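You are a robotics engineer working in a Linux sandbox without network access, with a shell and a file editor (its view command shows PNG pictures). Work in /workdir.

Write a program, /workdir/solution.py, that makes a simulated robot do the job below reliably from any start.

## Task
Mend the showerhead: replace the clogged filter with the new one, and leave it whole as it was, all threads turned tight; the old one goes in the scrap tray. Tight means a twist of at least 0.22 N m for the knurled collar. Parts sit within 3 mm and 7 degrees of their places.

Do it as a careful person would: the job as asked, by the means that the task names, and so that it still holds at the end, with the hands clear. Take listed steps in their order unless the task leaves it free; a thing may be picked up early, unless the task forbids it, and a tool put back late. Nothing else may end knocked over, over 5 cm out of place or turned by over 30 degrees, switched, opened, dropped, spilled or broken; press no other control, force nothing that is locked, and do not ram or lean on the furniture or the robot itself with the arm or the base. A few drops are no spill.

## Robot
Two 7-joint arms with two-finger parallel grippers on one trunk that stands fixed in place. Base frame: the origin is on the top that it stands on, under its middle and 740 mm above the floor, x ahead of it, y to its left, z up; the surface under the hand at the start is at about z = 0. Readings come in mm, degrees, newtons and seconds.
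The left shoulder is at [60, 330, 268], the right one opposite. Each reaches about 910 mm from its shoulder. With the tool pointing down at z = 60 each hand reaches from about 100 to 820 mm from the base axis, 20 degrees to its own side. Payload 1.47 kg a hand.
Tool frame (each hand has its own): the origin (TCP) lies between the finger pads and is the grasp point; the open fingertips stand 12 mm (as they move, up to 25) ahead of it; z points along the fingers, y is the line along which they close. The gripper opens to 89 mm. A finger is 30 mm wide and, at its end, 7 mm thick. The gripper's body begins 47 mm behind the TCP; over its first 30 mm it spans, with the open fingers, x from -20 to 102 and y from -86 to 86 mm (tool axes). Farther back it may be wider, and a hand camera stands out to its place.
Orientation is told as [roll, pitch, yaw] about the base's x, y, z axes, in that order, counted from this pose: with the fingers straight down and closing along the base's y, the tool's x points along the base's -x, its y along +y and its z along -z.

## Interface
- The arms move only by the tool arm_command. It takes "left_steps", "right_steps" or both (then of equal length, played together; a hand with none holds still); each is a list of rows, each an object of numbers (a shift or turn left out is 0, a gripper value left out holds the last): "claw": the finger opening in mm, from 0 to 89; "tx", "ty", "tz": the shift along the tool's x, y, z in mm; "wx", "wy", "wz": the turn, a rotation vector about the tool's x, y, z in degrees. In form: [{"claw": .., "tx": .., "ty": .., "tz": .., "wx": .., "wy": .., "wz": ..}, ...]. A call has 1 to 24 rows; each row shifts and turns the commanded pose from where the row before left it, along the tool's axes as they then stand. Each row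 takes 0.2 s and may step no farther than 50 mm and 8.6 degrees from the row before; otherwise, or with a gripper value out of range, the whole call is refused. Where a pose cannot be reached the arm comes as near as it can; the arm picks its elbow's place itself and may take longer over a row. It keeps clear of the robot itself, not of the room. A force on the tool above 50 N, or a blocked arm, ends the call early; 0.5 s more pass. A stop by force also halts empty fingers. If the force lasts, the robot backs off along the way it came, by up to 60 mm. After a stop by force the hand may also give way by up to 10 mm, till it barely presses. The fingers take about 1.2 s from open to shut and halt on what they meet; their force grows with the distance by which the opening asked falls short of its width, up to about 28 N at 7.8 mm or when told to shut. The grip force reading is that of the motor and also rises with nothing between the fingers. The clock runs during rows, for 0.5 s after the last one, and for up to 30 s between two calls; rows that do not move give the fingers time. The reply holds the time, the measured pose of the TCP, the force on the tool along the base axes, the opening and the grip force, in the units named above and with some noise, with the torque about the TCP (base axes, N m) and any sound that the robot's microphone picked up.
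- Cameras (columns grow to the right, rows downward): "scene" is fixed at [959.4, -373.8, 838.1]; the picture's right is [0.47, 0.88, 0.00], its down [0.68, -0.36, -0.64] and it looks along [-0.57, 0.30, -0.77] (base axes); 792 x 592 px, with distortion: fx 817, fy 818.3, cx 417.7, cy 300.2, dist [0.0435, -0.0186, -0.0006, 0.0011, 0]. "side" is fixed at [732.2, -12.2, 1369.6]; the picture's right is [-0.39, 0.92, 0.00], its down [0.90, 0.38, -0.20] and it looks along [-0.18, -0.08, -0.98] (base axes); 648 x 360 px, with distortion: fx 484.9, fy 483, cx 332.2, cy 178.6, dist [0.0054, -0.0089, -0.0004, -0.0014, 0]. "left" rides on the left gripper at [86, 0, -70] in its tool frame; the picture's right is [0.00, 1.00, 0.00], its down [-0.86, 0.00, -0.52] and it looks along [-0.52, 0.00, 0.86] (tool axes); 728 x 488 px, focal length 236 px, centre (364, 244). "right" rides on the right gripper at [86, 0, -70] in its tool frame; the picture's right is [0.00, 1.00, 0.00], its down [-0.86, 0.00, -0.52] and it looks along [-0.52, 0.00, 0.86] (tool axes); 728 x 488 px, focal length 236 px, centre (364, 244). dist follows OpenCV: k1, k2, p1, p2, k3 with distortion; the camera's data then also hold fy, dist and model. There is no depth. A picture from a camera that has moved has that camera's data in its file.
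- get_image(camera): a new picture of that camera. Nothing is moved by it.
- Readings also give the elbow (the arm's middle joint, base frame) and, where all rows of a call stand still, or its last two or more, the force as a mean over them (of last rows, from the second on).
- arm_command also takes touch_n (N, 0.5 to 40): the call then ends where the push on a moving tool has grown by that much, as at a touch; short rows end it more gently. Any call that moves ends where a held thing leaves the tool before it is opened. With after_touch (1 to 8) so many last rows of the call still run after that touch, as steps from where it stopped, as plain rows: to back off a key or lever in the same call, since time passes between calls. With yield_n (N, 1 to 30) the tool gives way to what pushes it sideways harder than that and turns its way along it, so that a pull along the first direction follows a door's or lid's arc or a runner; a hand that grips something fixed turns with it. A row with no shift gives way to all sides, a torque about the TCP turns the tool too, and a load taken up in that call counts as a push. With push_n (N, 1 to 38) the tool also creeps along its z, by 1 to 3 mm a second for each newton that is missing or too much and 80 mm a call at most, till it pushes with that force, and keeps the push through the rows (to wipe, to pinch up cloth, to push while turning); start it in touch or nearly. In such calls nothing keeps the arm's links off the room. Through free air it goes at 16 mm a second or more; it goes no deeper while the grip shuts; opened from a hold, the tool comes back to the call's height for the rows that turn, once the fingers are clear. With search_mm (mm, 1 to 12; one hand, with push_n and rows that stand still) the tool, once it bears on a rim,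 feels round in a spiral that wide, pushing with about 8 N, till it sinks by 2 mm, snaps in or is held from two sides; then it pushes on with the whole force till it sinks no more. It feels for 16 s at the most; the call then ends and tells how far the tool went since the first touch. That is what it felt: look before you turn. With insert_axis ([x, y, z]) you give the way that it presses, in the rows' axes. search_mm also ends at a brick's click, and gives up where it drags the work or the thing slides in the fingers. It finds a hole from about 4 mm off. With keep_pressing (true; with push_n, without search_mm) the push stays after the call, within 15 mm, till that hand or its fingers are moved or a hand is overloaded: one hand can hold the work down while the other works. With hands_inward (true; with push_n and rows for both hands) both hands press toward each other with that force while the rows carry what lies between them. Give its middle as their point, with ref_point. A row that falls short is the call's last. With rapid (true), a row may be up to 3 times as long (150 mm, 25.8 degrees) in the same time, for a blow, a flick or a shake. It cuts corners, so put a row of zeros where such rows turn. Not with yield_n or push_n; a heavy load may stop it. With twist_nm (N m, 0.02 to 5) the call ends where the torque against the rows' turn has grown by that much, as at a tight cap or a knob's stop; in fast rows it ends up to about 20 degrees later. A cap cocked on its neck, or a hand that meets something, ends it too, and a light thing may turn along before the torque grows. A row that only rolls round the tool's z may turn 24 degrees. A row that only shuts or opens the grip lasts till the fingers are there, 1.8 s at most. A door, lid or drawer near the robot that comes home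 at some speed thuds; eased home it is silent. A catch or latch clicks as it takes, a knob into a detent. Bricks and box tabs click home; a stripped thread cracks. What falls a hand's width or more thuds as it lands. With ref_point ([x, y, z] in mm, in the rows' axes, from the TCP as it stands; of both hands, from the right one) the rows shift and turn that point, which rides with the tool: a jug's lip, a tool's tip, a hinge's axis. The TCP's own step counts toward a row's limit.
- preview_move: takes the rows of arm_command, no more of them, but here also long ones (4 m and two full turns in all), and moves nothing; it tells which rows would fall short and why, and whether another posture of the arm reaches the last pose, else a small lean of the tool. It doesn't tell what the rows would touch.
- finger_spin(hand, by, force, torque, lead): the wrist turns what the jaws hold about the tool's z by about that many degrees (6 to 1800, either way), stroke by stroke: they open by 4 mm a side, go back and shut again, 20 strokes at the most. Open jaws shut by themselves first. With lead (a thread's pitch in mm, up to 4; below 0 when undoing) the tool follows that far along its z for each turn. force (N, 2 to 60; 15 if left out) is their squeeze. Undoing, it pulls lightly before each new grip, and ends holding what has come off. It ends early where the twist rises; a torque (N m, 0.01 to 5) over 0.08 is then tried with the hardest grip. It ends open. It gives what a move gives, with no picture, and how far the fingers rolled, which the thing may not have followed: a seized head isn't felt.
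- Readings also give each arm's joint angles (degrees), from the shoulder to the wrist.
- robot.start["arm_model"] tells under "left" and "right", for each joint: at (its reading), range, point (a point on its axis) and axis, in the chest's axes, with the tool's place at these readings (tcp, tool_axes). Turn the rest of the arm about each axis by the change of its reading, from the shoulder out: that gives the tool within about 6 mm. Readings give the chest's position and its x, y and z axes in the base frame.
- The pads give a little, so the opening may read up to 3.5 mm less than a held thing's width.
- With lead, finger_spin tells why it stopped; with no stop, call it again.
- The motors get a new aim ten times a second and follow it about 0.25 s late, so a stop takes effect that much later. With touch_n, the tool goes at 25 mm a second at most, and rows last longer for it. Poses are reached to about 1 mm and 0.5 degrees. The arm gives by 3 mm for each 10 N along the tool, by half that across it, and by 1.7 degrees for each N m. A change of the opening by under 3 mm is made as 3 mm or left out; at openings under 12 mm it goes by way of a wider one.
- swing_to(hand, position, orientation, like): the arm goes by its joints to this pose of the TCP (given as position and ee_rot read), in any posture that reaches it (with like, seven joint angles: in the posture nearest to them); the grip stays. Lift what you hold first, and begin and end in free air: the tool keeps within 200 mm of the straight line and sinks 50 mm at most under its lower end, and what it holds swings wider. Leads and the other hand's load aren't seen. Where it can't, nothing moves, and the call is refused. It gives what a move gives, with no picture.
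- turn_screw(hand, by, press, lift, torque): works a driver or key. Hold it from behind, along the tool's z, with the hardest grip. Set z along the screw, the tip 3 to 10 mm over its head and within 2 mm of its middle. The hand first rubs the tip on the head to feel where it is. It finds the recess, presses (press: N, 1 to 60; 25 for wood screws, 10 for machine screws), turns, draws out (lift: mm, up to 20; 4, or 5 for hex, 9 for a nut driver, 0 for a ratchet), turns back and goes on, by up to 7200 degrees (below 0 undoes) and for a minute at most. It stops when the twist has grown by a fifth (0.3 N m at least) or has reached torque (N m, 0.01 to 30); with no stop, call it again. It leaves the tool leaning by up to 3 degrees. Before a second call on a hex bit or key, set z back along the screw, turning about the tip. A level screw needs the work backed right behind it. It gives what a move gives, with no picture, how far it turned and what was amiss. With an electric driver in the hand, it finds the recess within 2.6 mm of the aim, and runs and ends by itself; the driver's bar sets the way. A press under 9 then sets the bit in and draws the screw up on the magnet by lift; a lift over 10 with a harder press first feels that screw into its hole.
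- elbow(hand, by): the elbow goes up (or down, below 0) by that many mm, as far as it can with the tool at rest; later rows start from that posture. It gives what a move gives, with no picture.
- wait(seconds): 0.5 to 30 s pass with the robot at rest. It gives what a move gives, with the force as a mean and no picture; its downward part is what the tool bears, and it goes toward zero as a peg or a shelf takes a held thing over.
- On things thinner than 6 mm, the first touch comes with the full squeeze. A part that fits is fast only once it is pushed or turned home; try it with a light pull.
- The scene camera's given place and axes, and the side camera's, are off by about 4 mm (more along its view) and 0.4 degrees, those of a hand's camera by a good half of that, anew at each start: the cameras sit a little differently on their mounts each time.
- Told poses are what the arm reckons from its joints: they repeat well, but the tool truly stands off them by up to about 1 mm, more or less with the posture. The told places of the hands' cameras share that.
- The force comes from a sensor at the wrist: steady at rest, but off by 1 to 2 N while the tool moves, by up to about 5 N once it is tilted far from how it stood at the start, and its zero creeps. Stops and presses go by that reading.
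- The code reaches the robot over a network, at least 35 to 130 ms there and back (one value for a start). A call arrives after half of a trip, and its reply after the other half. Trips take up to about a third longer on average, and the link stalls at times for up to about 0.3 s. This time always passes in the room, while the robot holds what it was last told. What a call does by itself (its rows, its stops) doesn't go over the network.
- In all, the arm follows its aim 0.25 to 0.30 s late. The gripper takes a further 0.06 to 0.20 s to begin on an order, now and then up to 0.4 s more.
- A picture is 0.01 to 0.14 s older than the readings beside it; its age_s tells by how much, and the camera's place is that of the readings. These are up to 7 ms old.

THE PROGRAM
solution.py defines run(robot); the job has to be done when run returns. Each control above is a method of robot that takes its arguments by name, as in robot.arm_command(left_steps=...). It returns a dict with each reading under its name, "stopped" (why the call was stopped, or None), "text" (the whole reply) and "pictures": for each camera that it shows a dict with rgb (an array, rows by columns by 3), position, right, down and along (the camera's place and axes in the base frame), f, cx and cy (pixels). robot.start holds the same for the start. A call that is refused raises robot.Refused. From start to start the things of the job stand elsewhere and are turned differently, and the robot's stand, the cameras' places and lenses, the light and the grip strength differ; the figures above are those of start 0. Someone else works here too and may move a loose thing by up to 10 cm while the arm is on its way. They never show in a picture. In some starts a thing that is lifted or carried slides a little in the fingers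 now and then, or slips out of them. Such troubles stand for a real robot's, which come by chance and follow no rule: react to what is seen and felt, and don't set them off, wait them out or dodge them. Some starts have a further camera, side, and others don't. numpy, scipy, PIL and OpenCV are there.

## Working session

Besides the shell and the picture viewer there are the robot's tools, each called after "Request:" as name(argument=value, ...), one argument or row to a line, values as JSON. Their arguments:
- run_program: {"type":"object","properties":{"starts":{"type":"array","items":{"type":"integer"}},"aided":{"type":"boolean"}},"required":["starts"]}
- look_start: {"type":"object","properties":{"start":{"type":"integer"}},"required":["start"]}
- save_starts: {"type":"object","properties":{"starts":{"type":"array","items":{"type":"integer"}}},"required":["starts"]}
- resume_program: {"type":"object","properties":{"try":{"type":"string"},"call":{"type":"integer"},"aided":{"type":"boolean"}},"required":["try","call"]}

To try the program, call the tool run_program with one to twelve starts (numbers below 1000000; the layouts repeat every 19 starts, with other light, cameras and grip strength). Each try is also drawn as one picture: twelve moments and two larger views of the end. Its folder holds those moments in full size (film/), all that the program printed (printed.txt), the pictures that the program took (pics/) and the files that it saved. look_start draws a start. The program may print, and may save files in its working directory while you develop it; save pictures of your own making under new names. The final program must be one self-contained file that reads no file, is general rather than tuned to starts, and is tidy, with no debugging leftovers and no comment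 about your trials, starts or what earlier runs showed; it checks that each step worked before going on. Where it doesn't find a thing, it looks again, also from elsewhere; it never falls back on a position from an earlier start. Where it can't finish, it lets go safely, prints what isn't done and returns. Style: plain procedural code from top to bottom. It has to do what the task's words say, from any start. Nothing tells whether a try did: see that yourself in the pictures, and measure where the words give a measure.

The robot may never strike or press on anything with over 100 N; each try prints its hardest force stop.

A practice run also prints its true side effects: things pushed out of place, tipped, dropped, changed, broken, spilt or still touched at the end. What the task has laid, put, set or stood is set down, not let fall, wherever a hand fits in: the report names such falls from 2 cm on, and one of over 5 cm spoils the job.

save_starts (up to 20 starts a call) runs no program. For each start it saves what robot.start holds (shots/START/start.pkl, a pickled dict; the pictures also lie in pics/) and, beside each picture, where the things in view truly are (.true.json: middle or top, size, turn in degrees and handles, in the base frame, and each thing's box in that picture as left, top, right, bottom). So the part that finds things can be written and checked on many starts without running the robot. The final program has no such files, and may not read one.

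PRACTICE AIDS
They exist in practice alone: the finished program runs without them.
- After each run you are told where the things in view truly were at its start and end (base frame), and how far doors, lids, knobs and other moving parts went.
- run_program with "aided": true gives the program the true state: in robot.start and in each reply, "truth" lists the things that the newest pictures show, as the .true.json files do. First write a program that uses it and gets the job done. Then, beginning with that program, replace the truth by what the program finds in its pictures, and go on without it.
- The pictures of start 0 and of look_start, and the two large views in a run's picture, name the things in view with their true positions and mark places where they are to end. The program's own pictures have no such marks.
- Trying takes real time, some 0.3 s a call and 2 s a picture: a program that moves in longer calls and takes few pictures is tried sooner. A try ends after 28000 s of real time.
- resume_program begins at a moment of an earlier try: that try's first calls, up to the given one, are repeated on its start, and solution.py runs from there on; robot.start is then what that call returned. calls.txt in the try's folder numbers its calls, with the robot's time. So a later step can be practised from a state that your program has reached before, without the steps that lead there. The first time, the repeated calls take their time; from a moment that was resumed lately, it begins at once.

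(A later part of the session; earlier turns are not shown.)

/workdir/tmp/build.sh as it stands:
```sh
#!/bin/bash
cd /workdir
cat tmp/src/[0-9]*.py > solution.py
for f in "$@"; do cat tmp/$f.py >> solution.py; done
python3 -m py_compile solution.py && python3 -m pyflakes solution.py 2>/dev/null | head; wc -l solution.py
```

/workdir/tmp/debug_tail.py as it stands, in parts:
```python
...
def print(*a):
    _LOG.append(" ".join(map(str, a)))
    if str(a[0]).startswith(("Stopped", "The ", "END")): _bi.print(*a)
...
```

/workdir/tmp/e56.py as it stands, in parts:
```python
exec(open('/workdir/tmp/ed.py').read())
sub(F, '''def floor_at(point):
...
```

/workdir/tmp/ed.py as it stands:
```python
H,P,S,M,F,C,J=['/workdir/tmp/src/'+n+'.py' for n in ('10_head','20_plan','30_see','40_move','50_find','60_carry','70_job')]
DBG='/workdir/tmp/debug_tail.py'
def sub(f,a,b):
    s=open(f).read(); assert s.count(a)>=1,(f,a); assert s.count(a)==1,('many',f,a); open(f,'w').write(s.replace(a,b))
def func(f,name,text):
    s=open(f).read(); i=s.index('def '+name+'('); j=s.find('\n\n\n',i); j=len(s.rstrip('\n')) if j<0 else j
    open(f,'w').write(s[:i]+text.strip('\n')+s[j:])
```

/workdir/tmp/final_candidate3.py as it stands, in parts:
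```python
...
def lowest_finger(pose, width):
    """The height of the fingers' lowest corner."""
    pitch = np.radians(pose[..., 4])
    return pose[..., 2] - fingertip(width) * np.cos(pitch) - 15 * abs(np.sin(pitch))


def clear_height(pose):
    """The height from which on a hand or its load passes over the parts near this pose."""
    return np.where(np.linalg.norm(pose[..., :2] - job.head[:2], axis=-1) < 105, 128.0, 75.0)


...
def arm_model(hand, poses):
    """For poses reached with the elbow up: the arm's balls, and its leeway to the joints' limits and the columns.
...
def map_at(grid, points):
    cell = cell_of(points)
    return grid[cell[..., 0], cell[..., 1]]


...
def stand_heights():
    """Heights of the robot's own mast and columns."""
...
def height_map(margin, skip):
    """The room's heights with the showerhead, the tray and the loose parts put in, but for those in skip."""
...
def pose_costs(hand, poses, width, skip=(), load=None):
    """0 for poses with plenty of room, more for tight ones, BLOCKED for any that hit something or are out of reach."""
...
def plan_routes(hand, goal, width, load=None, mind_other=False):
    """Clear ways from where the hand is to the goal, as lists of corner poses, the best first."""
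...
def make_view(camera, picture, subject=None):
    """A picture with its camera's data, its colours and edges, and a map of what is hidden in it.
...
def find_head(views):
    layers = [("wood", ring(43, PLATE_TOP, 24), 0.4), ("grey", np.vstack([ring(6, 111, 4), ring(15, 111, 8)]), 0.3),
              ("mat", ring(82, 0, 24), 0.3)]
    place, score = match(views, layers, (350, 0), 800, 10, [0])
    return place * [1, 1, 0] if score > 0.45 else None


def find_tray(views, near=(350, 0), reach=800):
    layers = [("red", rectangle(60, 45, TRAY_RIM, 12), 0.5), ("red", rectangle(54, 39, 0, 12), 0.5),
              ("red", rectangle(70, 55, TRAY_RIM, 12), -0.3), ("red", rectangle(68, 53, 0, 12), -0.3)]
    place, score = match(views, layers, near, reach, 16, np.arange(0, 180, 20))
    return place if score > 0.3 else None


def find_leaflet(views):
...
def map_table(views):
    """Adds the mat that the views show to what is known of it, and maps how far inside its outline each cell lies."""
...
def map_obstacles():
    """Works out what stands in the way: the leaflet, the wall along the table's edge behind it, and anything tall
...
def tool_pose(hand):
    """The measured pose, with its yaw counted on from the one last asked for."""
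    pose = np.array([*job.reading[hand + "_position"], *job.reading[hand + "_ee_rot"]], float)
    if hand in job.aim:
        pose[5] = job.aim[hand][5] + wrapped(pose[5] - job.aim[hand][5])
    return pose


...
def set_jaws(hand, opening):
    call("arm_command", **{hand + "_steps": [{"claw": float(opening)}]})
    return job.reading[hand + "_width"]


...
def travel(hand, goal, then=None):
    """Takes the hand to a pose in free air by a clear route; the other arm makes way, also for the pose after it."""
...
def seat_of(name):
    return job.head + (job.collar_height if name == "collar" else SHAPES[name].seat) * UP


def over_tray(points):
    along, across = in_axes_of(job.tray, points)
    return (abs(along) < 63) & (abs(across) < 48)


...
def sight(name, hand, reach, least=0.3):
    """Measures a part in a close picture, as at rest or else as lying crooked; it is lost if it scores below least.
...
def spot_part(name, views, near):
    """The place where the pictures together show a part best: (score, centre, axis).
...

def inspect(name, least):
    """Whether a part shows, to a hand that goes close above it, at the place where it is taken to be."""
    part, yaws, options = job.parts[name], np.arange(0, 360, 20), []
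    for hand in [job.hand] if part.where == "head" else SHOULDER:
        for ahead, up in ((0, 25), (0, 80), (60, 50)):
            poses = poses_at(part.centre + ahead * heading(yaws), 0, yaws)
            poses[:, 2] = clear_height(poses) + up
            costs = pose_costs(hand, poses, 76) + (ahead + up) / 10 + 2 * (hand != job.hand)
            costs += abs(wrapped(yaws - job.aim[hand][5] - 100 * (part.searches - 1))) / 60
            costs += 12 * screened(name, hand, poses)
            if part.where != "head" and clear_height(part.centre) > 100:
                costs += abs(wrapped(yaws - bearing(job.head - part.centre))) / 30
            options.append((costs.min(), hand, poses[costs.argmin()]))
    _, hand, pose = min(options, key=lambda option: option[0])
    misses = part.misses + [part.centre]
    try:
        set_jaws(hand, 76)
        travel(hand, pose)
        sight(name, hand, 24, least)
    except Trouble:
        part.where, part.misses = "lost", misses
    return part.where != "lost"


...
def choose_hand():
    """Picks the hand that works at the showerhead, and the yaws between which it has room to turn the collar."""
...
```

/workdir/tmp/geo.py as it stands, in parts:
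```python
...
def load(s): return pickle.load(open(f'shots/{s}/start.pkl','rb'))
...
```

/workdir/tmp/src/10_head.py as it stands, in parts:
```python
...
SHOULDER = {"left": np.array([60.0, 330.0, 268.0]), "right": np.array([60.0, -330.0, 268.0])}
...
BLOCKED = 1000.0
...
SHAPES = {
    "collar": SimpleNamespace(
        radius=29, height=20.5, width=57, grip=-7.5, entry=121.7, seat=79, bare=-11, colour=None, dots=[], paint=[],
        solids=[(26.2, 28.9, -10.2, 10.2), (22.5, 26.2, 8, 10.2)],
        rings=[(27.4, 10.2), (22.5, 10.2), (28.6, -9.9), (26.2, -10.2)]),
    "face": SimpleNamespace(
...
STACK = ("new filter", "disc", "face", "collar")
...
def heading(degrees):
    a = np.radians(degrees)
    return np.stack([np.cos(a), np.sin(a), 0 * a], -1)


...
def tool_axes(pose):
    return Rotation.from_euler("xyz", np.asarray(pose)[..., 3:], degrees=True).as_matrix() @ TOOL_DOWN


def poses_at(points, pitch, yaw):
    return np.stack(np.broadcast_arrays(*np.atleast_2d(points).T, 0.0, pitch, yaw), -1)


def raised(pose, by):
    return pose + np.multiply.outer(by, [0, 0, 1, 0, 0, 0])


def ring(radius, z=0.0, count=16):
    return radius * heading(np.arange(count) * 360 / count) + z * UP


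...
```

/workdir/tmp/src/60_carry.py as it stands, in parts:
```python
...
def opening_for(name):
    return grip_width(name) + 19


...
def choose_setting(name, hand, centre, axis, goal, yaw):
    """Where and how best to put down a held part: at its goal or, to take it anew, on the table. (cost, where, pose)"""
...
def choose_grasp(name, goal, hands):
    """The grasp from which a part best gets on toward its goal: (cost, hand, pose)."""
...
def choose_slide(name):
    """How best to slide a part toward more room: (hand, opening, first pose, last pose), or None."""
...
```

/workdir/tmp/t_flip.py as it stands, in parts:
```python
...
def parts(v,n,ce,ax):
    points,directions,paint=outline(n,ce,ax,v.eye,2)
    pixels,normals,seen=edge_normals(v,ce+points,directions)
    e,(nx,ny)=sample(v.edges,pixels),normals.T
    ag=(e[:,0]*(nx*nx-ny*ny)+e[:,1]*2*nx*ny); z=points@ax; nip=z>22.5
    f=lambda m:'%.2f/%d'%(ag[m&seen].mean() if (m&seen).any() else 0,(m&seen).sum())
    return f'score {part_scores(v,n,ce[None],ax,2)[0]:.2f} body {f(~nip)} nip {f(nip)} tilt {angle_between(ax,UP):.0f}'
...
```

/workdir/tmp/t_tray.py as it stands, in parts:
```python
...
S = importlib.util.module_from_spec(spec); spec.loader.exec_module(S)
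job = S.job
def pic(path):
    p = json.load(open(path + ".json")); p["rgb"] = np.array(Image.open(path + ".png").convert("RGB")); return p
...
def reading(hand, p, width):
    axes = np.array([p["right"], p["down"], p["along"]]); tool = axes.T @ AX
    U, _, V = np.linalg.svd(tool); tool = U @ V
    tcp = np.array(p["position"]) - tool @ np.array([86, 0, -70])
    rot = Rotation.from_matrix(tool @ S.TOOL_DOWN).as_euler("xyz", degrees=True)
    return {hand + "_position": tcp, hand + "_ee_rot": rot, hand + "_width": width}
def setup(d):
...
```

View /workdir/runs/064_start504/film.png

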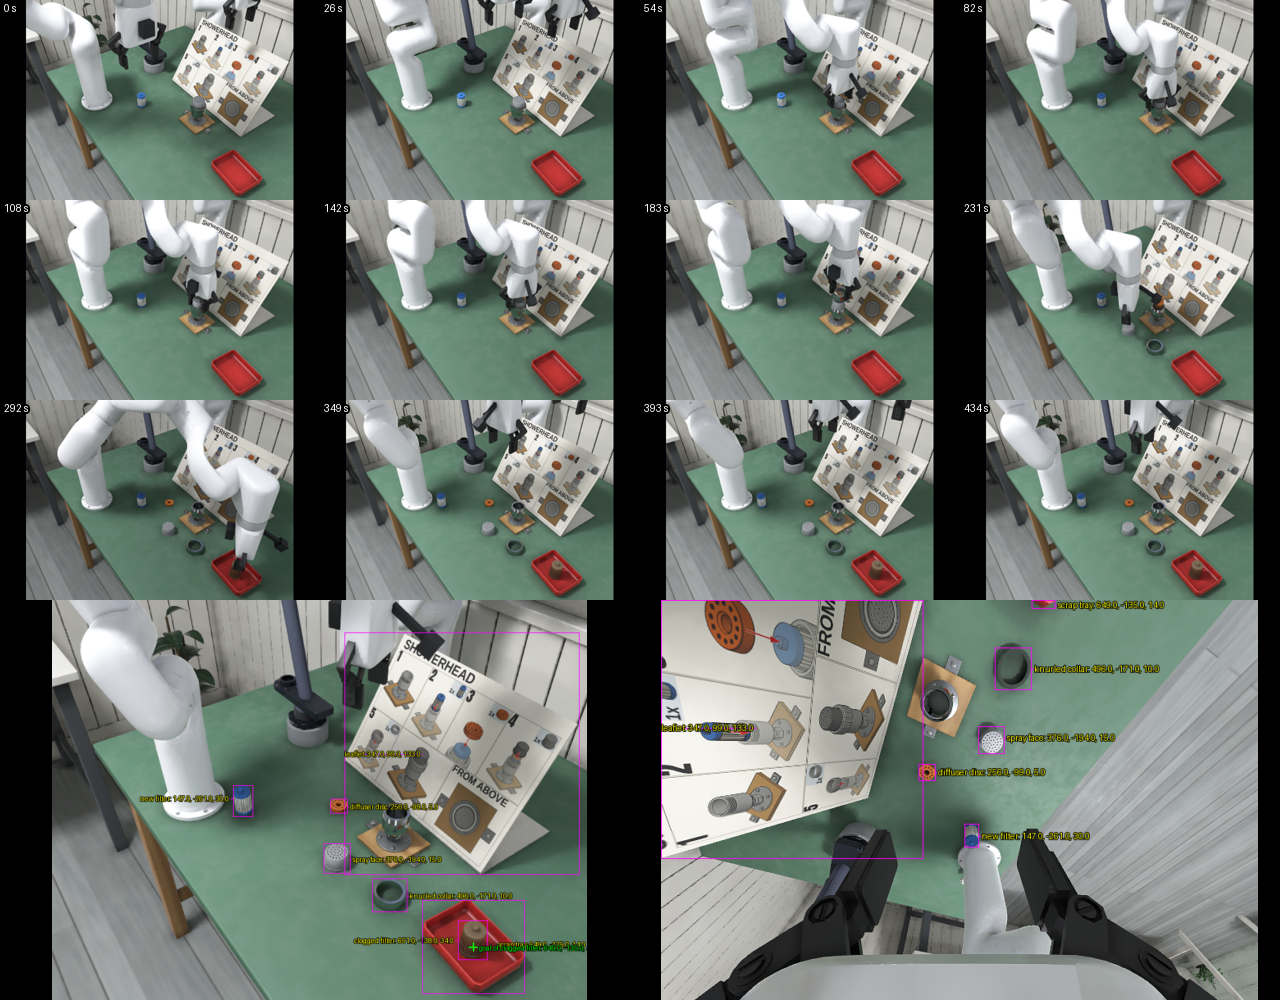

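View /workdir/runs/064_start502/film.png

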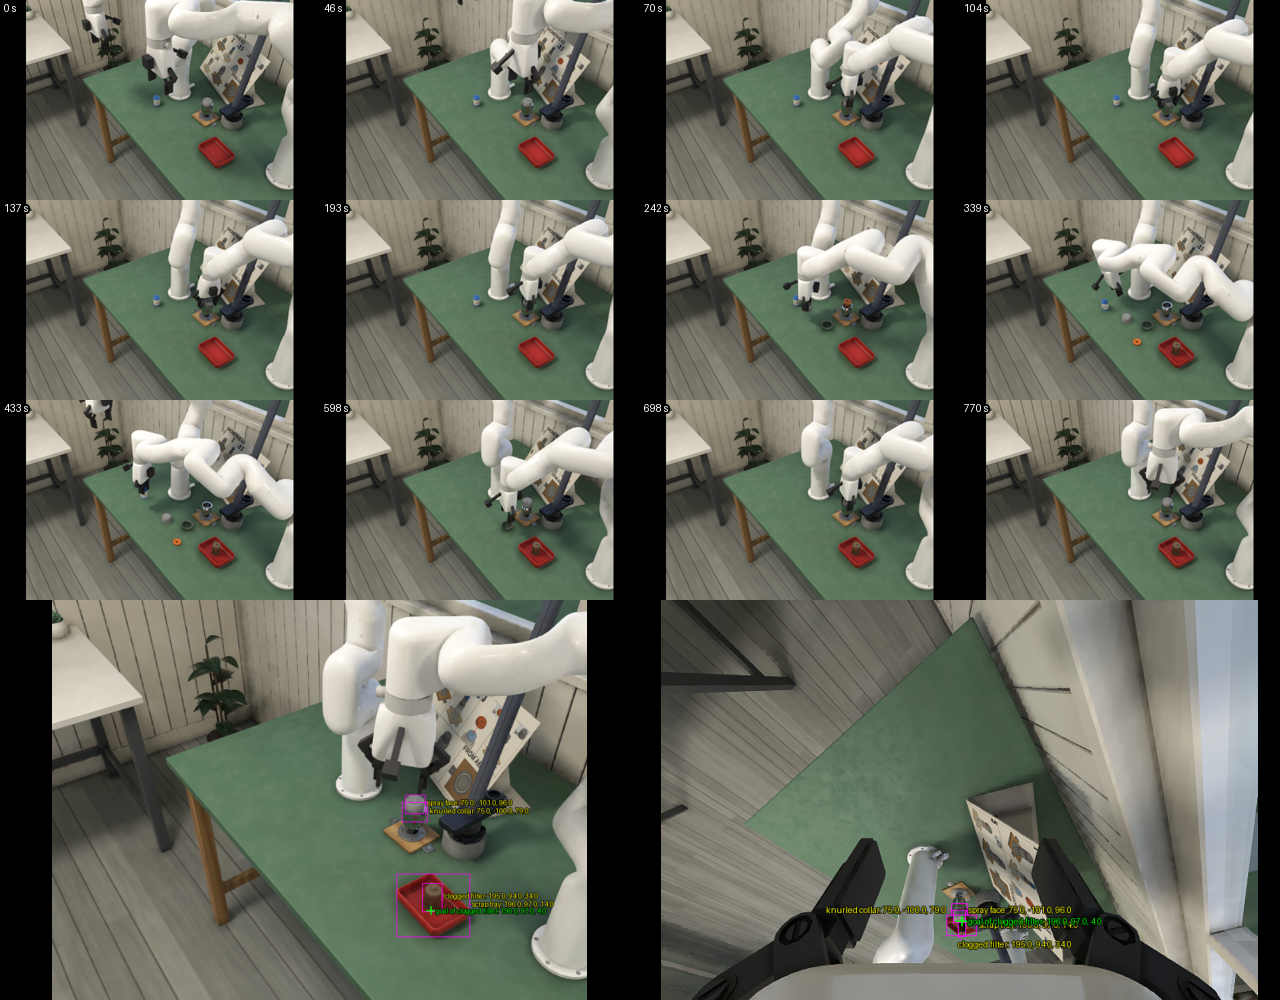

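```bash
cd /workdir; cp solution.py tmp/final_candidate4.py; ls runs/064_start504/pics/*.png | sed 's/.*\///' | tr '\n' ' '; echo; sed -n '165,260p' runs/064_start504/calls.txt | tr '\n' ';'; echo; cat tmp/mont.py | head -30; cat tmp/s.sh tmp/w.sh
```

```text
000_left.png 000_right.png 000_scene.png 000_side.png 010_scene.png 011_right.png 012_left.png 013_side.png 014_scene.png 015_right.png 016_left.png 017_side.png 027_right.png 031_right.png 035_right.png 039_right.png 043_right.png 104_right.png 110_right.png 117_right.png 127_right.png 132_right.png 139_right.png 148_right.png 153_right.png 160_right.png 170_right.png 175_right.png 183_right.png 190_scene.png 191_right.png 192_left.png 193_side.png 199_scene.png 200_right.png 201_left.png 202_side.png 208_scene.png 209_right.png 210_left.png 211_side.png 217_scene.png 218_right.png 219_left.png 220_side.png 227_scene.png 228_right.png 229_left.png 230_side.png 236_scene.png 237_right.png 238_left.png 239_side.png 244_scene.png 245_right.png 246_left.png 247_side.png 252_scene.png 253_right.png 254_left.png 255_side.png 260_scene.png 261_right.png 262_left.png 263_side.png 268_scene.png 269_right.png 270_left.png 271_side.png 278_scene.png 279_right.png 280_left.png 281_side.png 
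165 322.8 s preview_move;166 324.3 s arm_command;167 324.4 s get_image;168 324.8 s get_image;169 325.0 s get_image;170 325.3 s get_image;171 329.8 s arm_command;172 331.8 s preview_move;173 333.2 s arm_command;174 334.1 s preview_move;175 335.6 s arm_command;176 335.7 s get_image;177 336.1 s get_image;178 336.4 s get_image;179 336.7 s get_image;180 340.4 s arm_command;181 343.1 s preview_move;182 345.0 s arm_command;183 345.8 s preview_move;184 348.4 s arm_command;185 348.6 s get_image;186 348.9 s get_image;187 349.2 s get_image;188 349.5 s get_image;189 353.0 s arm_command;190 355.3 s preview_move;191 357.2 s arm_command;192 357.9 s preview_move;193 361.7 s arm_command;194 363.2 s elbow;195 363.3 s get_image;196 363.7 s get_image;197 364.0 s get_image;198 364.3 s get_image;199 367.7 s preview_move;200 369.2 s arm_command;201 369.9 s preview_move;202 373.7 s arm_command;203 375.2 s elbow;204 375.3 s get_image;205 375.7 s get_image;206 376.0 s get_image;207 376.3 s get_image;208 378.7 s preview_move;209 380.9 s arm_command;210 381.7 s preview_move;211 384.7 s arm_command;212 384.8 s get_image;213 385.2 s get_image;214 385.5 s get_image;215 385.8 s get_image;216 388.8 s preview_move;217 390.3 s arm_command;218 391.0 s preview_move;219 393.2 s arm_command;220 393.3 s get_image;221 393.7 s get_image;222 394.0 s get_image;223 394.3 s get_image;224 398.1 s preview_move;225 399.6 s arm_command;226 400.2 s preview_move;227 404.1 s arm_command;228 404.2 s get_image;229 404.6 s get_image;230 404.9 s get_image;231 405.2 s get_image;232 408.8 s preview_move;233 412.0 s arm_command;234 412.7 s preview_move;235 415.0 s arm_command;236 415.1 s get_image;237 415.4 s get_image;238 415.7 s get_image;239 416.0 s get_image;240 418.6 s preview_move;241 423.9 s arm_command;242 426.5 s arm_command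;243 427.1 s preview_move;244 431.8 s arm_command;245 433.0 s elbow;246 433.0 s get_image;247 433.4 s get_image;248 433.7 s get_image;249 433.9 s get_image;
import sys,cv2,numpy as np,os
# mont.py out cols scale files...
out,cols,sc=sys.argv[1],int(sys.argv[2]),float(sys.argv[3])
crop=None
fs=sys.argv[4:]
if ',' in fs[0]: crop=list(map(int,fs[0].split(',')));fs=fs[1:]
ims=[]
for f in fs:
    im=cv2.imread(f)
    if crop: im=im[crop[1]:crop[3],crop[0]:crop[2]]
    im=cv2.resize(im,None,fx=sc,fy=sc,interpolation=cv2.INTER_CUBIC if sc>1 else cv2.INTER_AREA)
    p=f.split('/'); cv2.putText(im,(p[1] if len(p)>2 else '')+' '+p[-1][:-4],(4,14),0,.5,(0,255,255),1)
    ims.append(im)
H=max(i.shape[0] for i in ims);W=max(i.shape[1] for i in ims)
rows=(len(ims)+cols-1)//cols
M=np.zeros((H*rows,W*cols,3),np.uint8)
for k,i in enumerate(ims): M[k//cols*H:k//cols*H+i.shape[0],k%cols*W:k%cols*W+i.shape[1]]=i
cv2.imwrite(out,M)
#!/bin/bash
# slips and troubles only
for d in "$@"; do echo "#### $d"; grep -E "Trouble|TEST|LOSE|Stopped|Traceback|Error|END|not clear|spot|stopped|hardest" /workdir/runs/$d/log.txt | grep -v "Trouble: the .* \(slipped\|is not where\|was not between\|cannot be taken\)" | awk '!/hardest/ || !seen[$0]++' | awk '/^TEST/{print; skip=1; next} skip&&/slipped/{skip=0; next} {skip=0; print}' | sed 's/\.0\([],]\)/\1/g; s/, /,/g; s/^ *//; s/ p[0-9]* t[0-9]*\]/]/; s/is not where it was expected/absent/; s/out of the fingers//; s/ yaw .*//; s/ w 0.0//' | cut -c1-130; done
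#!/bin/bash
# w.sh run fromcall tocall
awk -v a=$2 -v b=$3 '{ if (match($0,/\[c[0-9]+/)) c=substr($0,RSTART+2,RLENGTH-2)+0; if (c>=a && c<=b) print }' /workdir/runs/$1/log.txt | grep -v "stops so far" | sed 's/ off \[.*\] j / j /; s/ goal .* w / w /; s/\.0\([],]\)/\1/g; s/, /,/g; s/^ *//' | cut -c1-${4:-170}
```

```bash
cd /workdir && cat tmp/t_moved.py; echo -------; cat tmp/lib.py | head -90; echo ------; cat tmp/mk_resume.py tmp/resume_tail.py | head -80
```

```text
import pickle,glob,numpy as np
from types import SimpleNamespace
for f in sorted(glob.glob('runs/*/cases.pkl')):
    try: C=pickle.load(open(f,'rb'))
    except Exception as e: print(f,e); continue
    last={}
    for c in C:
        for t in c['truth']:
            if 'centre' not in t: continue
            n=t['name']; p=np.array(t['centre'])
            key={'knurled collar':'collar','spray face':'face','diffuser disc':'disc','clogged filter':'old filter','new filter':'new filter'}.get(n)
            w=c['state']['parts'][key].where if key else None
            if n in last and np.linalg.norm(p-last[n][0])>12 and (key is None or (w in('table','tray','lost') and last[n][2] in ('table','tray') and abs(p[2]-last[n][0][2])<2)):
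                print(f.split('/')[1],n,last[n][0],'->',p,'pics',last[n][1],c['pic'],last[n][2],w,c['subject'])
            last[n]=(p,c['pic'],w)
-------
import numpy as np, cv2
from scipy.spatial.transform import Rotation as Rot
R0=np.diag([-1.,1,-1])
S={}
def rmat(rpy): return Rot.from_euler('xyz',rpy,degrees=True).as_matrix()@R0
def init(robot): S['r']=robot; S['last']=robot.start
def pose(h):
    r=S['last']; return np.array(r[h+'_position'],float), rmat(r[h+'_ee_rot'])
def call(name,**k):
    r=getattr(S['r'],name)(**k)
    if 'left_position' in r or 'right_position' in r: S['last']={**S['last'],**r}
    return r
def show(r,h,tag=''):
    print(tag,'t',r.get('t'),'p',r.get(h+'_position'),'rot',r.get(h+'_ee_rot'),'F',r.get(h+'_wrist_force'),'T',r.get(h+'_torque'),'w',r.get(h+'_width'),'ff',r.get(h+'_finger_force'),'j',r.get(h+'_joint angles'),'stop',r.get('stopped'))
def rows_to(p0,Ra,p1,Rb,step=40,ang=8,claw=None):
    rv=Rot.from_matrix(Ra.T@Rb).as_rotvec(degrees=True)
    n=int(max(1,np.ceil(np.linalg.norm(p1-p0)/step),np.ceil(np.linalg.norm(rv)/ang)))
    rows=[];R=Ra
    for i in range(n):
        d=R.T@(p1-p0)/n; w=rv/n
        row=dict(tx=d[0],ty=d[1],tz=d[2],wx=w[0],wy=w[1],wz=w[2])
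        row={k:float(v) for k,v in row.items()}
        if claw is not None: row['claw']=claw
        rows.append(row); R=R@Rot.from_rotvec(w,degrees=True).as_matrix()
    return rows
def goto(h,p,rpy=None,step=40,claw=None,**k):
    p0,Ra=pose(h); Rb=Ra if rpy is None else rmat(rpy)
    rows=rows_to(p0,Ra,np.array(p,float),Rb,step,claw=claw)
    for i in range(0,len(rows),24):
        r=call('arm_command',**{h+'_steps':rows[i:i+24]},**k)
        if r['stopped']: break
    show(r,h,'goto'); return r
def grip(h,w):
    r=call('arm_command',**{h+'_steps':[{'claw':w}]}); show(r,h,'grip'); return r
def pic(c):
    r=call('get_image',camera=c); return r
def tip(w): return 12+np.sqrt(55**2-(35.465-(89-w)/2)**2)-42.039
def truth():
    for t in S['last'].get('truth',[]):
        if t['name']!='leaflet': print('   ',t)
def spin(h,**k):
    r=call('finger_spin',hand=h,**k); show(r,h,'spin'); print({k:v for k,v in r.items() if not k.startswith(('left_','right_','chest','text','truth','pictures'))}); return r
def cmd(h,rows,tag='cmd',**k):
    r=call('arm_command',**{h+'_steps':rows},**k); show(r,h,tag)
    ex={k:v for k,v in r.items() if not k.startswith(('left_','right_','chest','text','truth','pictures')) and k not in('t','stopped') and 'allow' not in k}
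    if ex: print('      ',ex)
    return r
def tr(name):
    for t in S['last'].get('truth',[]):
        if t['name']==name: print('     ',t)
def T(name):
    for t in S['last'].get('truth',[]):
        if t['name']==name: return np.array(t.get('centre',t.get('top')),float)
class Stop(Exception): pass
def go(h,p,rpy=None,**k):
    r=goto(h,p,rpy,**k)
    if r['stopped']: pic(h);pic('scene');truth(); raise Stop()
    return r
------
# usage: mk_resume.py RUN PIC yaw0 yaw1 'python statements'
import sys,pickle,base64,zlib
run,pic=sys.argv[1],int(sys.argv[2])
c=[c for c in pickle.load(open(f'runs/{run}/cases.pkl','rb')) if c['pic']==pic][0]
st={k:v for k,v in c['state'].items() if k not in('reading','aim')}
b=base64.b64encode(zlib.compress(pickle.dumps(st))).decode()
open('tmp/resume_tail.py','w').write(f'''
import base64 as _b, zlib as _z
def _run(robot):
    start = dict(robot.wait(seconds=0.5)); start["pictures"] = {{}}
    for cam in ("scene", "left", "right", "side"):
        try: start["pictures"][cam] = robot.get_image(camera=cam)["pictures"][cam]
        except robot.Refused: pass
    begin(robot, start)
    vars(job).update(_pickle.loads(_z.decompress(_b.b64decode("{b}"))))
    for q in job.parts.values(): vars(q).setdefault("fell", False)
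    job.yaws = np.array([{sys.argv[3]}, {sys.argv[4]}], float)
    look_around(); map_obstacles()
    {sys.argv[5] if len(sys.argv)>5 else 'pass'}
    try: persist(12, discard); persist(12, put_together); persist(10, check_tray)
    except GiveUp as e: print("Stopped", e)
    withdraw()
''')

import base64 as _b, zlib as _z
def _run(robot):
    start = dict(robot.wait(seconds=0.5)); start["pictures"] = {}
    for cam in ("scene", "left", "right", "side"):
        try: start["pictures"][cam] = robot.get_image(camera=cam)["pictures"][cam]
        except robot.Refused: pass
    begin(robot, start)
    vars(job).update(_pickle.loads(_z.decompress(_b.b64decode("eJyllX1MG2Ucx69rryB7s06lcUtcFlMhw6LAAONcT6qjUOywTUe2BMv17ilP8Xot92KtwsZi6GhyMXM8vpAZg1tijHYmvi1O0SM6/8C9JfKHr1saF3WziWNo9I+Z4XN3ZQFHqYm/P/pre7/v7z7P7/vcc0OWF14sI/QYRFUKmaAFSUTaVysT5zhaQAoppRJARMraQDSW4ICPjgExQTMAjaJqv15KJiEQgFZJhzmcrQzgJe2P23k5lkg5Q0xcAM6YzElRWhDoFFJWhQTAxHlREmRGwo0UUq9EShnPGiWjyEsMI7cpjPYjP6rymrzmYQTXKiSr4WiSFZFmlBkxrpoV01bk8/na53DoH15CQuGM2/55y8jUieDT1I7kXludD1C//A4mzrx7F4XwZcVCPxUVEVwDbdrN4LqFt1qPxdsveD7Y1C+rn2VTwe+v9rte/vnm1WfnLrt0sTlFJxFcpVhFhtYGNYqgfTEU3HAjkrvcmHbbJErjKqUsnAoBnhVRRrFEAMfhbI1FRRFPvBsp5SKgBQbiH15CsUCaZ/GohGgvlHBORlkJIu/9Ml5IRDMEWg1D4E2wAq4svqxQ7tVv+j7hKK6FPthvFajvpPZdgWGnPhO4sbjuQmXwQ2ICqp9+0d5xvIFxnbPtPjpTGAe8G1bDGnd5RIvtPcbq4H0ZWJeB9d0IbvESsBE2weZW6pFTWpzWsNmoyPxn7KPHvv0yMi1QY4GKgVv3+Kl9fzjeqc/bSmKv9DxZPXUipR6fzo7P7oy4zDUN7535FzarYTvalsN+6Dp2RZxjN0ainASEhfCNy8E/d665bk31HtVwnxi691L54UvbakvCO5LPdl+5dnleR+RzF1GneGAR/GkNLAsWwI9o8FXFu3ZdJHe/keOpZA0ztjPEUOfTs5sH3mcMmqKq7L5rnSdPCtQDvvHsLQ9DyliJv4RKr6IeN6qJRyn+0Nmrc3u3/I97AWzLiuu2vK5vOc0WHiSXsGXZPaW3PTBgtKcSBchtJW0hloyZRbYYPePUjXvKJIdl/DgDml3m8FlyAjiMk0vSDskSfJNMQdRVyMYjrpRxgI5wQCql7xksjN1h5FyfoSdjcZmX9KPfwoFIyT5DQYoYH8MxpTbU4xAfmyxivtec1nWeWv6IaYL0q/NzvU1p/9XSQLt+mr3zq3gor97j3pD/sfEOl90RII8czKnz2dP5t138OqwW6nQ/cMum4oTpINllGwxSlTuafkv3/uV64qO+Z15bFyhJWGPxQNupB9U3/9z0EokJDw1d2ZwwdbhaOpyHqZ68+taurYovXumqneltm34+p57/+G37Dzivz78SSMQ71f2tx2Zae+YJZWW18b4NQaAf796gtsFl5z+Yns33"))))
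    for q in job.parts.values(): vars(q).setdefault("fell", False)
    job.yaws = np.array([190, 310], float)
    look_around(); map_obstacles()
    p=job.parts["old filter"]; p.where,p.centre,p.axis,p.misses,p.searches,p.fell="lost",np.array([158,92,77.]),UP,[np.array([158,92,77.])],0,True
    try: persist(12, discard); persist(12, put_together); persist(10, check_tray)
    except GiveUp as e: print("Stopped", e)
    withdraw()
```

```bash
cd /workdir && python3 tmp/t_moved.py 2>&1 | cut -c1-170 | head -40; cat > tmp/off.py <<'EOF'
import sys, pickle, copy
_a = sys.argv; sys.argv = sys.argv[:1]
exec(open("/workdir/tmp/t_tray.py").read().split('if __name__')[0]); sys.argv = _a
UP = S.UP
def things(n):
    out = {}
    for f in glob.glob(f"/workdir/shots/{n}/pics/*.true.json"):
        for t in json.load(open(f))["things"]: out[t["name"]] = t
    return out
def load_views(d, names):
    for n in names:
        c = n.split("_")[1]
        if c in S.SHOULDER:
            job.reading.update(reading(c, pic(f"{d}/pics/{n}"), 89)); job.aim[c] = S.tool_pose(c)
    return [S.make_view(n.split("_")[1], pic(f"{d}/pics/{n}")) for n in names]
def scene(d, filt):
    """The job's state after survey, choice of the hand and taking apart, from a try's first pictures."""
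    first = setup(d); S.map_obstacles()
    names = [os.path.basename(f)[:-4] for f in sorted(glob.glob(d + "/pics/*.png"))]
    k = len(first); views = load_views(d, names[k:2 * k]); S.map_table(views); views = first + views
    job.head, job.tray, job.leaflet = S.find_head(views), S.find_tray(views), S.find_leaflet(views)
    for name in ("collar", "face", "disc", "old filter"): job.parts[name].centre = S.seat_of(name)
    p = job.parts["new filter"]; p.where, p.centre = "table", np.array(filt, float)
    S.map_obstacles(); S.choose_hand()
    for name in ("collar", "face", "disc", "old filter"):
        q, goal = job.parts[name], "tray" if name == "old filter" else "table"
        _, hand, pose = S.choose_grasp(name, goal, [job.hand]); ax = S.tool_axes(pose)
        c, a = (q.centre - pose[:3]) @ ax, q.axis @ ax; q.where = "gone"
        _, where, to = S.choose_setting(name, hand, c, a, goal, pose[5])
        q.where, q.centre, q.yaw = where, to[:3] + S.tool_axes(to) @ c, to[5]
EOF
cat > tmp/t_504.py <<'EOF'
exec(open("/workdir/tmp/off.py").read())
d = "/workdir/runs/064_start504"
scene(d, [194, -194, 30]); print(job.hand, job.yaws, {n: p.centre.round() for n, p in job.parts.items()})
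for n, c in (("disc", [256, -99, 4.5]), ("face", [376, -194, 15]), ("collar", [496, -171, 10])): job.parts[n].centre = np.array(c, float)
part = job.parts["new filter"]; part.where = "lost"; part.misses = [part.centre]
v = load_views(d, ["190_scene", "191_right", "192_left", "193_side"]); S.map_table(v)
r = S.spot_part("new filter", v, part.centre); print("spot", r)
part.where, part.centre = "table", r[1]
yaws = np.arange(0, 360, 20)
for hand in S.SHOULDER:
    for ahead, up in ((0, 25), (0, 80), (60, 50), (100, 50), (140, 80)):
        poses = S.poses_at(part.centre + ahead * S.heading(yaws), 0, yaws); poses[:, 2] = S.clear_height(poses) + up
        c = S.pose_costs(hand, poses, 76); print(hand, ahead, up, c.min().round(1), (c < 1000).sum())
part.centre = np.array([147, -261, 30.]); S.map_obstacles()
print("grasp", S.choose_grasp("new filter", "head", S.SHOULDER)); print("slide", S.choose_slide("new filter"))
EOF
time python3 tmp/t_504.py
```

```text
022_start3 new filter [134. -16.  30.] -> [ 64. -84.  30.] pics 26 27 table table new filter
024_start1 new filter [210. -17.  30.] -> [242.  76.  30.] pics 29 30 table table new filter
024_start10 knurled collar [ 497. -172.   10.] -> [ 439. -214.   10.] pics 40 41 table table collar
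024_start10 knurled collar [ 439. -214.   10.] -> [ 412. -194.   10.] pics 47 52 table table collar
026_start11 new filter [319.  70.  30.] -> [305. 122.  30.] pics 26 27 table table new filter
026_start12 spray face [228. 291.  15.] -> [ 29. 199.  15.] pics 37 46 table table face
026_start14 knurled collar [296. -22.  10.] -> [306.  42.  10.] pics 54 59 table table collar
027_start13 new filter [ 385. -134.   17.] -> [ 315. -142.   17.] pics 33 34 table table new filter
027_start13 spray face [596.  -3.  15.] -> [ 392. -150.   15.] pics 75 80 table table face
027_start13 knurled collar [ 596. -171.   10.] -> [ 584. -182.   10.] pics 87 92 table table collar
027_start15 new filter [ 94. -16.  30.] -> [125.  76.  30.] pics 29 30 table table new filter
027_start15 new filter [125.  76.  30.] -> [ 404. -152.   30.] pics 36 41 table table new filter
027_start15 diffuser disc [ 250. -106.    5.] -> [292. -81.   5.] pics 46 51 table table disc
027_start15 spray face [ 396. -337.   15.] -> [ 328. -147.   15.] pics 123 128 table table face
027_start15 knurled collar [ 397. -337.   10.] -> [ 328. -148.   10.] pics 123 128 table table face
030_start0 spray face [ 375. -195.   15.] -> [ 335. -226.   15.] pics 30 31 table table face
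031_start24 clogged filter [ 230. -195.   30.] -> [ 242. -224.   30.] pics 42 47 table table old filter
031_start26 diffuser disc [ 548. -195.    5.] -> [ 602. -189.    5.] pics 49 50 table table disc
031_start26 diffuser disc [ 602. -189.    5.] -> [ 615. -181.    5.] pics 58 63 table table disc
033_start35 new filter [ 355. -132.   30.] -> [325. -43.  30.] pics 23 24 table table new filter
038_start41 scrap tray [ 191. -160.   14.] -> [ 186. -186.   14.] pics 36 37 None None old filter
038_start42 new filter [191. 242.  30.] -> [ 96. 227.  30.] pics 27 28 table table new filter
038_start42 diffuser disc [ 297. -189.    5.] -> [ 285. -176.    5.] pics 39 44 table table disc
038_start44 new filter [221. 326.  30.] -> [236. 339.  30.] pics 30 35 table table new filter
038_start47 new filter [-59. 122.  17.] -> [-72. 154.  17.] pics 69 78 table table new filter
038_start49 spray face [ 249. -168.   15.] -> [ 258. -219.   15.] pics 46 47 table table face
041_start48 new filter [ 194. -194.   30.] -> [ 244. -250.   30.] pics 30 31 table table new filter
041_start54 new filter [ 355. -132.   30.] -> [ 270. -140.   30.] pics 38 39 table table new filter
041_start58 diffuser disc [323. -10.   5.] -> [311. -35.   5.] pics 48 53 table table disc
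041_start63 new filter [ 319. -144.   17.] -> [ 318. -121.   17.] pics 56 61 table table new filter
042_start53 spray face [ 371. -178.   15.] -> [ 342. -103.   15.] pics 36 37 table table face
042_start65 spray face [ 244. -196.   15.] -> [ 258. -169.   15.] pics 43 48 table table face
042_start67 diffuser disc [255. -75.   5.] -> [199. -49.   5.] pics 32 33 table table disc
042_start70 new filter [ 166. -159.   30.] -> [ 179. -164.   30.] pics 36 41 table table new filter
042_start70 spray face [596.  -1.  15.] -> [554.  52.  15.] pics 53 54 table table face
043_start77 new filter [209. -17.  30.] -> [173. -52.  30.] pics 26 27 table table new filter
049_start56 new filter [144.  -4.  17.] -> [ 141. -103.   17.] pics 14 19 table table new filter
050_start52 clogged filter [ 141. -107.   21.] -> [ 162. -128.   21.] pics 13 18 tray tray old filter
051_start52 clogged filter [ 141. -107.   21.] -> [ 161. -129.   21.] pics 13 18 tray tray old filter
052_start201 clogged filter [ 74. -40.  17.] -> [ 29. -86.  17.] pics 17 22 table table old filter
right [160. 280.] {'collar': array([ 399., -226.,   10.]), 'face': array([ 495., -178.,   15.]), 'disc': array([255., -82.,   4.]), 'old filter': array([ 650., -138.,   34.]), 'new filter': array([ 194., -194.,   30.])}
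spot (np.float64(0.40063629170928333), array([ 149., -273.,   30.]), array([0., 0., 1.]))
left 0 25 1000.0 0
left 0 80 1000.0 0
left 60 50 1000.0 0
left 100 50 1000.0 0
left 140 80 0.7 7
right 0 25 1000.0 0
right 0 80 1000.0 0
right 60 50 1000.0 0
right 100 50 3.2 4
right 140 80 2.8 5
grasp (np.float64(13.43592990150906), 'right', array([ 149.68831971, -258.74423192,   67.57837621,    0.        ,
        -30.        ,  220.        ]))
slide ('right', 48, array([ 150.23029364, -252.95665937,   49.95787305,    0.        ,
        -23.04155408,  248.11906543]), array([ 210.23029364, -252.95665937,   49.95787305,    0.        ,
        -23.04155408,  248.11906543]))
real	0m20.774s
user	0m21.163s
sys	0m0.729s
```

```bash
cd /workdir && cat > tmp/mk_scenes.py <<'EOF'
exec(open("/workdir/tmp/off.py").read())
os.makedirs("/workdir/tmp/scenes", exist_ok=True)
for n in list(range(300, 319))[int(sys.argv[1])::2]:
    d = glob.glob(f"/workdir/runs/05[89]_start{n}")[0]
    scene(d, things(n)["new filter"]["centre"])
    pickle.dump({k: v for k, v in vars(job).items() if k != "robot"}, open(f"/workdir/tmp/scenes/{n % 19}.pkl", "wb"))
    print(n % 19, job.hand, job.yaws, {k: p.centre[:2].round().tolist() for k, p in job.parts.items()}, flush=True)
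EOF
(python3 tmp/mk_scenes.py 0 > tmp/o1.txt 2>&1 & python3 tmp/mk_scenes.py 1 > tmp/o2.txt 2>&1; wait); sort -n tmp/o1.txt tmp/o2.txt; du -sh tmp/scenes
```

```text
0 right [160. 280.] {'collar': [521.0, -51.0], 'face': [377.0, -195.0], 'disc': [497.0, -171.0], 'old filter': [694.0, -2.0], 'new filter': [269.0, -78.0]}
1 left [ 60. 180.] {'collar': [270.0, -106.0], 'face': [174.0, -154.0], 'disc': [78.0, -130.0], 'old filter': [265.0, -470.0], 'new filter': [209.0, -17.0]}
2 right [150. 270.] {'collar': [450.0, -198.0], 'face': [594.0, -6.0], 'disc': [570.0, -198.0], 'old filter': [706.0, -100.0], 'new filter': [378.0, -42.0]}
3 right [190. 310.] {'collar': [293.0, 194.0], 'face': [269.0, -22.0], 'disc': [77.0, 122.0], 'old filter': [190.0, -162.0], 'new filter': [134.0, -16.0]}
4 left [ 60. 180.] {'collar': [297.0, -42.0], 'face': [321.0, -162.0], 'disc': [321.0, 126.0], 'old filter': [158.0, -106.0], 'new filter': [191.0, 242.0]}
5 left [ 50. 170.] {'collar': [345.0, -174.0], 'face': [273.0, 18.0], 'disc': [345.0, -54.0], 'old filter': [254.0, -310.0], 'new filter': [147.0, 178.0]}
6 left [ 50. 170.] {'collar': [250.0, -94.0], 'face': [298.0, 50.0], 'disc': [346.0, -142.0], 'old filter': [99.0, -179.0], 'new filter': [221.0, 326.0]}
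7 right [150. 270.] {'collar': [453.0, -199.0], 'face': [381.0, -55.0], 'disc': [573.0, -199.0], 'old filter': [700.0, -64.0], 'new filter': [227.0, -132.0]}
8 left [ 70. 160.] {'collar': [198.0, -147.0], 'face': [246.0, -51.0], 'disc': [318.0, -123.0], 'old filter': [198.0, 98.0], 'new filter': [216.0, -322.0]}
9 right [190. 310.] {'collar': [415.0, 198.0], 'face': [151.0, -42.0], 'disc': [295.0, 78.0], 'old filter': [154.0, 92.0], 'new filter': [458.0, 262.0]}
10 right [160. 280.] {'collar': [399.0, -223.0], 'face': [495.0, -175.0], 'disc': [255.0, -79.0], 'old filter': [648.0, -140.0], 'new filter': [194.0, -194.0]}
11 left [ 60. 180.] {'collar': [317.0, -70.0], 'face': [245.0, -166.0], 'disc': [317.0, 170.0], 'old filter': [103.0, -143.0], 'new filter': [319.0, 70.0]}
12 right [190. 310.] {'collar': [206.0, -69.0], 'face': [230.0, 291.0], 'disc': [182.0, 195.0], 'old filter': [134.0, 78.0], 'new filter': [367.0, 342.0]}
13 right [150. 270.] {'collar': [597.0, -6.0], 'face': [381.0, -54.0], 'disc': [453.0, -198.0], 'old filter': [752.0, -78.0], 'new filter': [167.0, -162.0]}
14 right [190. 310.] {'collar': [294.0, -22.0], 'face': [78.0, 122.0], 'disc': [174.0, 170.0], 'old filter': [170.0, -132.0], 'new filter': [272.0, 133.0]}
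15 right [140. 260.] {'collar': [374.0, -178.0], 'face': [374.0, -346.0], 'disc': [278.0, -106.0], 'old filter': [240.0, -548.0], 'new filter': [94.0, -16.0]}
16 right [150. 270.] {'collar': [503.0, -142.0], 'face': [647.0, -118.0], 'disc': [407.0, -22.0], 'old filter': [820.0, 84.0], 'new filter': [355.0, -132.0]}
17 right [140. 260.] {'collar': [295.0, 150.0], 'face': [247.0, 54.0], 'disc': [271.0, 270.0], 'old filter': [142.0, -60.0], 'new filter': [26.0, 92.0]}
18 right [160. 280.] {'collar': [545.0, -79.0], 'face': [449.0, -199.0], 'disc': [257.0, -79.0], 'old filter': [698.0, 46.0], 'new filter': [366.0, -291.0]}
236M	tmp/scenes
```

```bash
cd /workdir && python3 - <<'EOF'
exec(open('/workdir/tmp/ed.py').read())
sub(F, '''def inspect(name, least):
    """Whether a part shows, to a hand that goes close above it, at the place where it is taken to be."""
    part, yaws, options = job.parts[name], np.arange(0, 360, 20), []
    for hand in [job.hand] if part.where == "head" else SHOULDER:
        for ahead, up in ((0, 25), (0, 80), (60, 50)):
            poses = poses_at(part.centre + ahead * heading(yaws), 0, yaws)
            poses[:, 2] = clear_height(poses) + up
            costs = pose_costs(hand, poses, 76) + (ahead + up) / 10 + 2 * (hand != job.hand)
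''', '''def viewpoints(name):
    """Poses above or beside a part from which a hand's camera sees it from close by: (hand, pose), the best first."""
    part, yaws, options = job.parts[name], np.arange(0, 360, 20), []
    for hand in [job.hand] if part.where == "head" else SHOULDER:
        for ahead, up in ((0, 25), (0, 80), (60, 50), (-70, 25), (-140, 50)):
            poses = poses_at(part.centre + ahead * heading(yaws), 0, yaws)
            poses[:, 2] = clear_height(poses) + up
            costs = pose_costs(hand, poses, 76) + (abs(ahead) + up) / 10 + 2 * (hand != job.hand)
''')
sub(F, '''    _, hand, pose = min(options, key=lambda option: option[0])
    misses = part.misses + [part.centre]
    try:
        set_jaws(hand, 76)
        travel(hand, pose)
        sight(name, hand, 24, least)
    except Trouble:
        part.where, part.misses = "lost", misses
    return part.where != "lost"
''', '''    return [(hand, pose) for cost, hand, pose in sorted(options, key=lambda option: option[0]) if cost < BLOCKED]


def inspect(name, least):
    """Whether a part shows, to a hand that goes close to it, at the place where it is taken to be."""
    part = job.parts[name]
    for hand, pose in viewpoints(name)[:4]:
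        try:
            set_jaws(hand, 76)
            travel(hand, pose)
            sight(name, hand, 24, least)
            return True
        except Trouble:
            if part.where == "lost":
                return False
    part.where, part.misses = "lost", part.misses + [part.centre]
    return False
''')
EOF
tmp/build.sh; cat > tmp/mc_moved.py <<'EOF'
exec(open("/workdir/tmp/off.py").read())
name, count, half = sys.argv[1], int(sys.argv[2]), int(sys.argv[3])
for lay in list(range(19))[half::2]:
    vars(job).update(pickle.load(open(f"/workdir/tmp/scenes/{lay}.pkl", "rb")))
    part = job.parts[name]; c0 = part.centre.copy(); rng = np.random.default_rng(lay); done = 0
    R = S.SHAPES[name].radius
    if name != "new filter":
        for other in S.STACK[:S.STACK.index(name)]: job.parts[other].where, job.parts[other].centre = "head", S.seat_of(other)
    heights = np.maximum(S.height_map(3, (name,)) * (job.room[3] < 260), S.stand_heights())
    mat0 = job.mat.copy()
    for _ in range(500):
        if done >= count: break
        c = c0 + rng.uniform(50, 100) * S.heading(rng.uniform(0, 360))
        if S.map_at(heights, c + S.ring(R + 3)).any() or S.map_at(job.inside, c) < R or S.over_tray(c) or np.linalg.norm((c - job.head)[:2]) < 55 + R: continue
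        done += 1; job.mat = mat0.copy(); part.centre, part.where, part.searches, part.by_ends = c, "table", 1, False
        S.map_obstacles() if S.map_at(job.room[22], c) > 260 else None
        vp = S.viewpoints(name)
        offs = [round(float((p[:3] - c) @ S.heading(p[5]))) for h, p in vp]
        ok = next((i for i, (h, p) in enumerate(vp[:4]) if S.plan_routes(h, p, 76)), None)
        cost, hand, pose = S.choose_grasp(name, "head", S.SHOULDER); extra = ""
        if hand is None: extra = "NOGRASP slide " + str(S.choose_slide(name) is not None)
        else:
            above = S.raised(pose, max(S.clear_height(pose) - S.lowest_finger(pose, S.opening_for(name)), 40))
            extra = f"grasp {cost:.0f} {hand} pitch {pose[4]:.0f}" + ("" if S.plan_routes(hand, above, S.opening_for(name)) else " NOROUTE")
        print(lay, c[:2].round().tolist(), "oldview" if any(o >= 0 for o in offs) else "NOOLDVIEW", "NOVIEW" if ok is None else f"view{ok} {offs[ok]}", extra, flush=True)
EOF
(timeout 570 python3 tmp/mc_moved.py "new filter" 14 0 > tmp/o1.txt 2>&1 & timeout 570 python3 tmp/mc_moved.py "new filter" 14 1 > tmp/o2.txt 2>&1; wait); cat tmp/o1.txt tmp/o2.txt | wc -l; cat tmp/o1.txt tmp/o2.txt | grep -E "NO|Error|Trace|view[123]|grasp [0-9]{2,}" | sort -n | awk '!/grasp [12][0-9] / || /NO/'
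```

```text
1821 solution.py
266
3 [53.0, -64.0] oldview view0 -70 grasp 79 left pitch -15
3 [56.0, -60.0] oldview view0 -70 grasp 79 left pitch -15
4 [101.0, 216.0] NOOLDVIEW view0 -70 grasp 12 left pitch -30
4 [116.0, 245.0] NOOLDVIEW view0 -70 grasp 84 left pitch -40
4 [94.0, 235.0] NOOLDVIEW view0 -70 NOGRASP slide True
5 [130.0, 252.0] NOOLDVIEW view0 -70 grasp 81 left pitch -40
5 [137.0, 255.0] NOOLDVIEW view0 -70 grasp 14 left pitch -30 NOROUTE
5 [155.0, 260.0] NOOLDVIEW view0 -70 grasp 13 left pitch -30
6 [154.0, 252.0] NOOLDVIEW view0 -70 grasp 12 left pitch -30
6 [162.0, 327.0] NOOLDVIEW view0 -70 grasp 83 left pitch -40
6 [168.0, 347.0] NOOLDVIEW view0 -70 grasp 15 left pitch -30 NOROUTE
8 [136.0, -280.0] NOOLDVIEW view0 -140 NOGRASP slide True
8 [144.0, -263.0] NOOLDVIEW view0 -70 grasp 83 right pitch -30 NOROUTE
8 [161.0, -279.0] NOOLDVIEW view0 -70 grasp 81 right pitch -30
8 [161.0, -315.0] NOOLDVIEW view0 -70 grasp 85 right pitch -40
8 [163.0, -356.0] NOOLDVIEW view0 -70 grasp 84 right pitch -40
8 [166.0, -270.0] oldview view0 -70 grasp 80 right pitch -30
8 [168.0, -386.0] oldview view0 60 grasp 80 right pitch -30
17 [-54.0, 70.0] oldview view0 -70 grasp 80 left pitch -15
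```

```bash
cd /workdir && tmp/build.sh debug_tail && cat > tmp/mc_moved2.py <<'EOF'
exec(open("/workdir/tmp/off.py").read())
name = "new filter"
for lay, xy in ((5, (137, 255)), (6, (168, 347)), (8, (144, -263)), (4, (94, 235)), (8, (136, -280)), (10, (147, -261))):
    vars(job).update(pickle.load(open(f"/workdir/tmp/scenes/{lay}.pkl", "rb")))
    part = job.parts[name]; part.centre, part.searches, part.by_ends = np.array([*xy, 30.]), 1, False
    h, p = S.viewpoints(name)[0]; r = S.plan_routes(h, p, 76); job.aim[h] = r[0][-1]
    print(lay, xy, "view", h, p.round())
    for attempt in range(1, 7):
        job.doubt = attempt / 2
        cost, hand, pose = S.choose_grasp(name, "head", S.SHOULDER)
        if hand is None:
            sl = S.choose_slide(name); hand, opening, pose, end = sl
        else: opening = 54
        above = S.raised(pose, max(S.clear_height(pose) - S.lowest_finger(pose, opening), 40))
        routes = S.plan_routes(hand, above, opening)
        print("   ", attempt, round(cost), hand, pose.round(), "leeway", S.arm_model(hand, np.array([pose, above]))[1].round(), len(routes), flush=True)
        if routes: break
        job.unreached[hand].append(pose)
EOF
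timeout 500 python3 tmp/mc_moved2.py
```

```text
1925 solution.py
5 (137, 255) view right [191. 210. 100.   0.   0. 140.]
    1 16 left [139. 252.  68.   0. -30. 125.] leeway [0. 0.] 32
6 (168, 347) view right [238. 347. 100.   0.   0. 180.]
    1 23 left [171. 349.  68.   0. -30. 215.] leeway [1. 0.] 31
8 (144, -263) view left [ 210. -239.  100.    0.    0.  200.]
    1 84 right [ 147. -262.   68.    0.  -30.  205.] leeway [0. 0.] 38
4 (94, 235) view right [129. 174. 100.   0.   0. 120.]
    1 1000 left [ 98. 226.  50.   0. -30. 114.] leeway [0. 0.] 28
8 (136, -280) view left [ 276. -280.  125.    0.    0.  180.]
    1 1000 left [ 154. -269.   45.    0.   68.   32.] leeway [8. 8.] 2
10 (147, -261) view left [ 213. -237.  100.    0.    0.  200.]
    1 15 right [ 150. -259.   68.    0.  -30.  220.] leeway [2. 2.] 39
```

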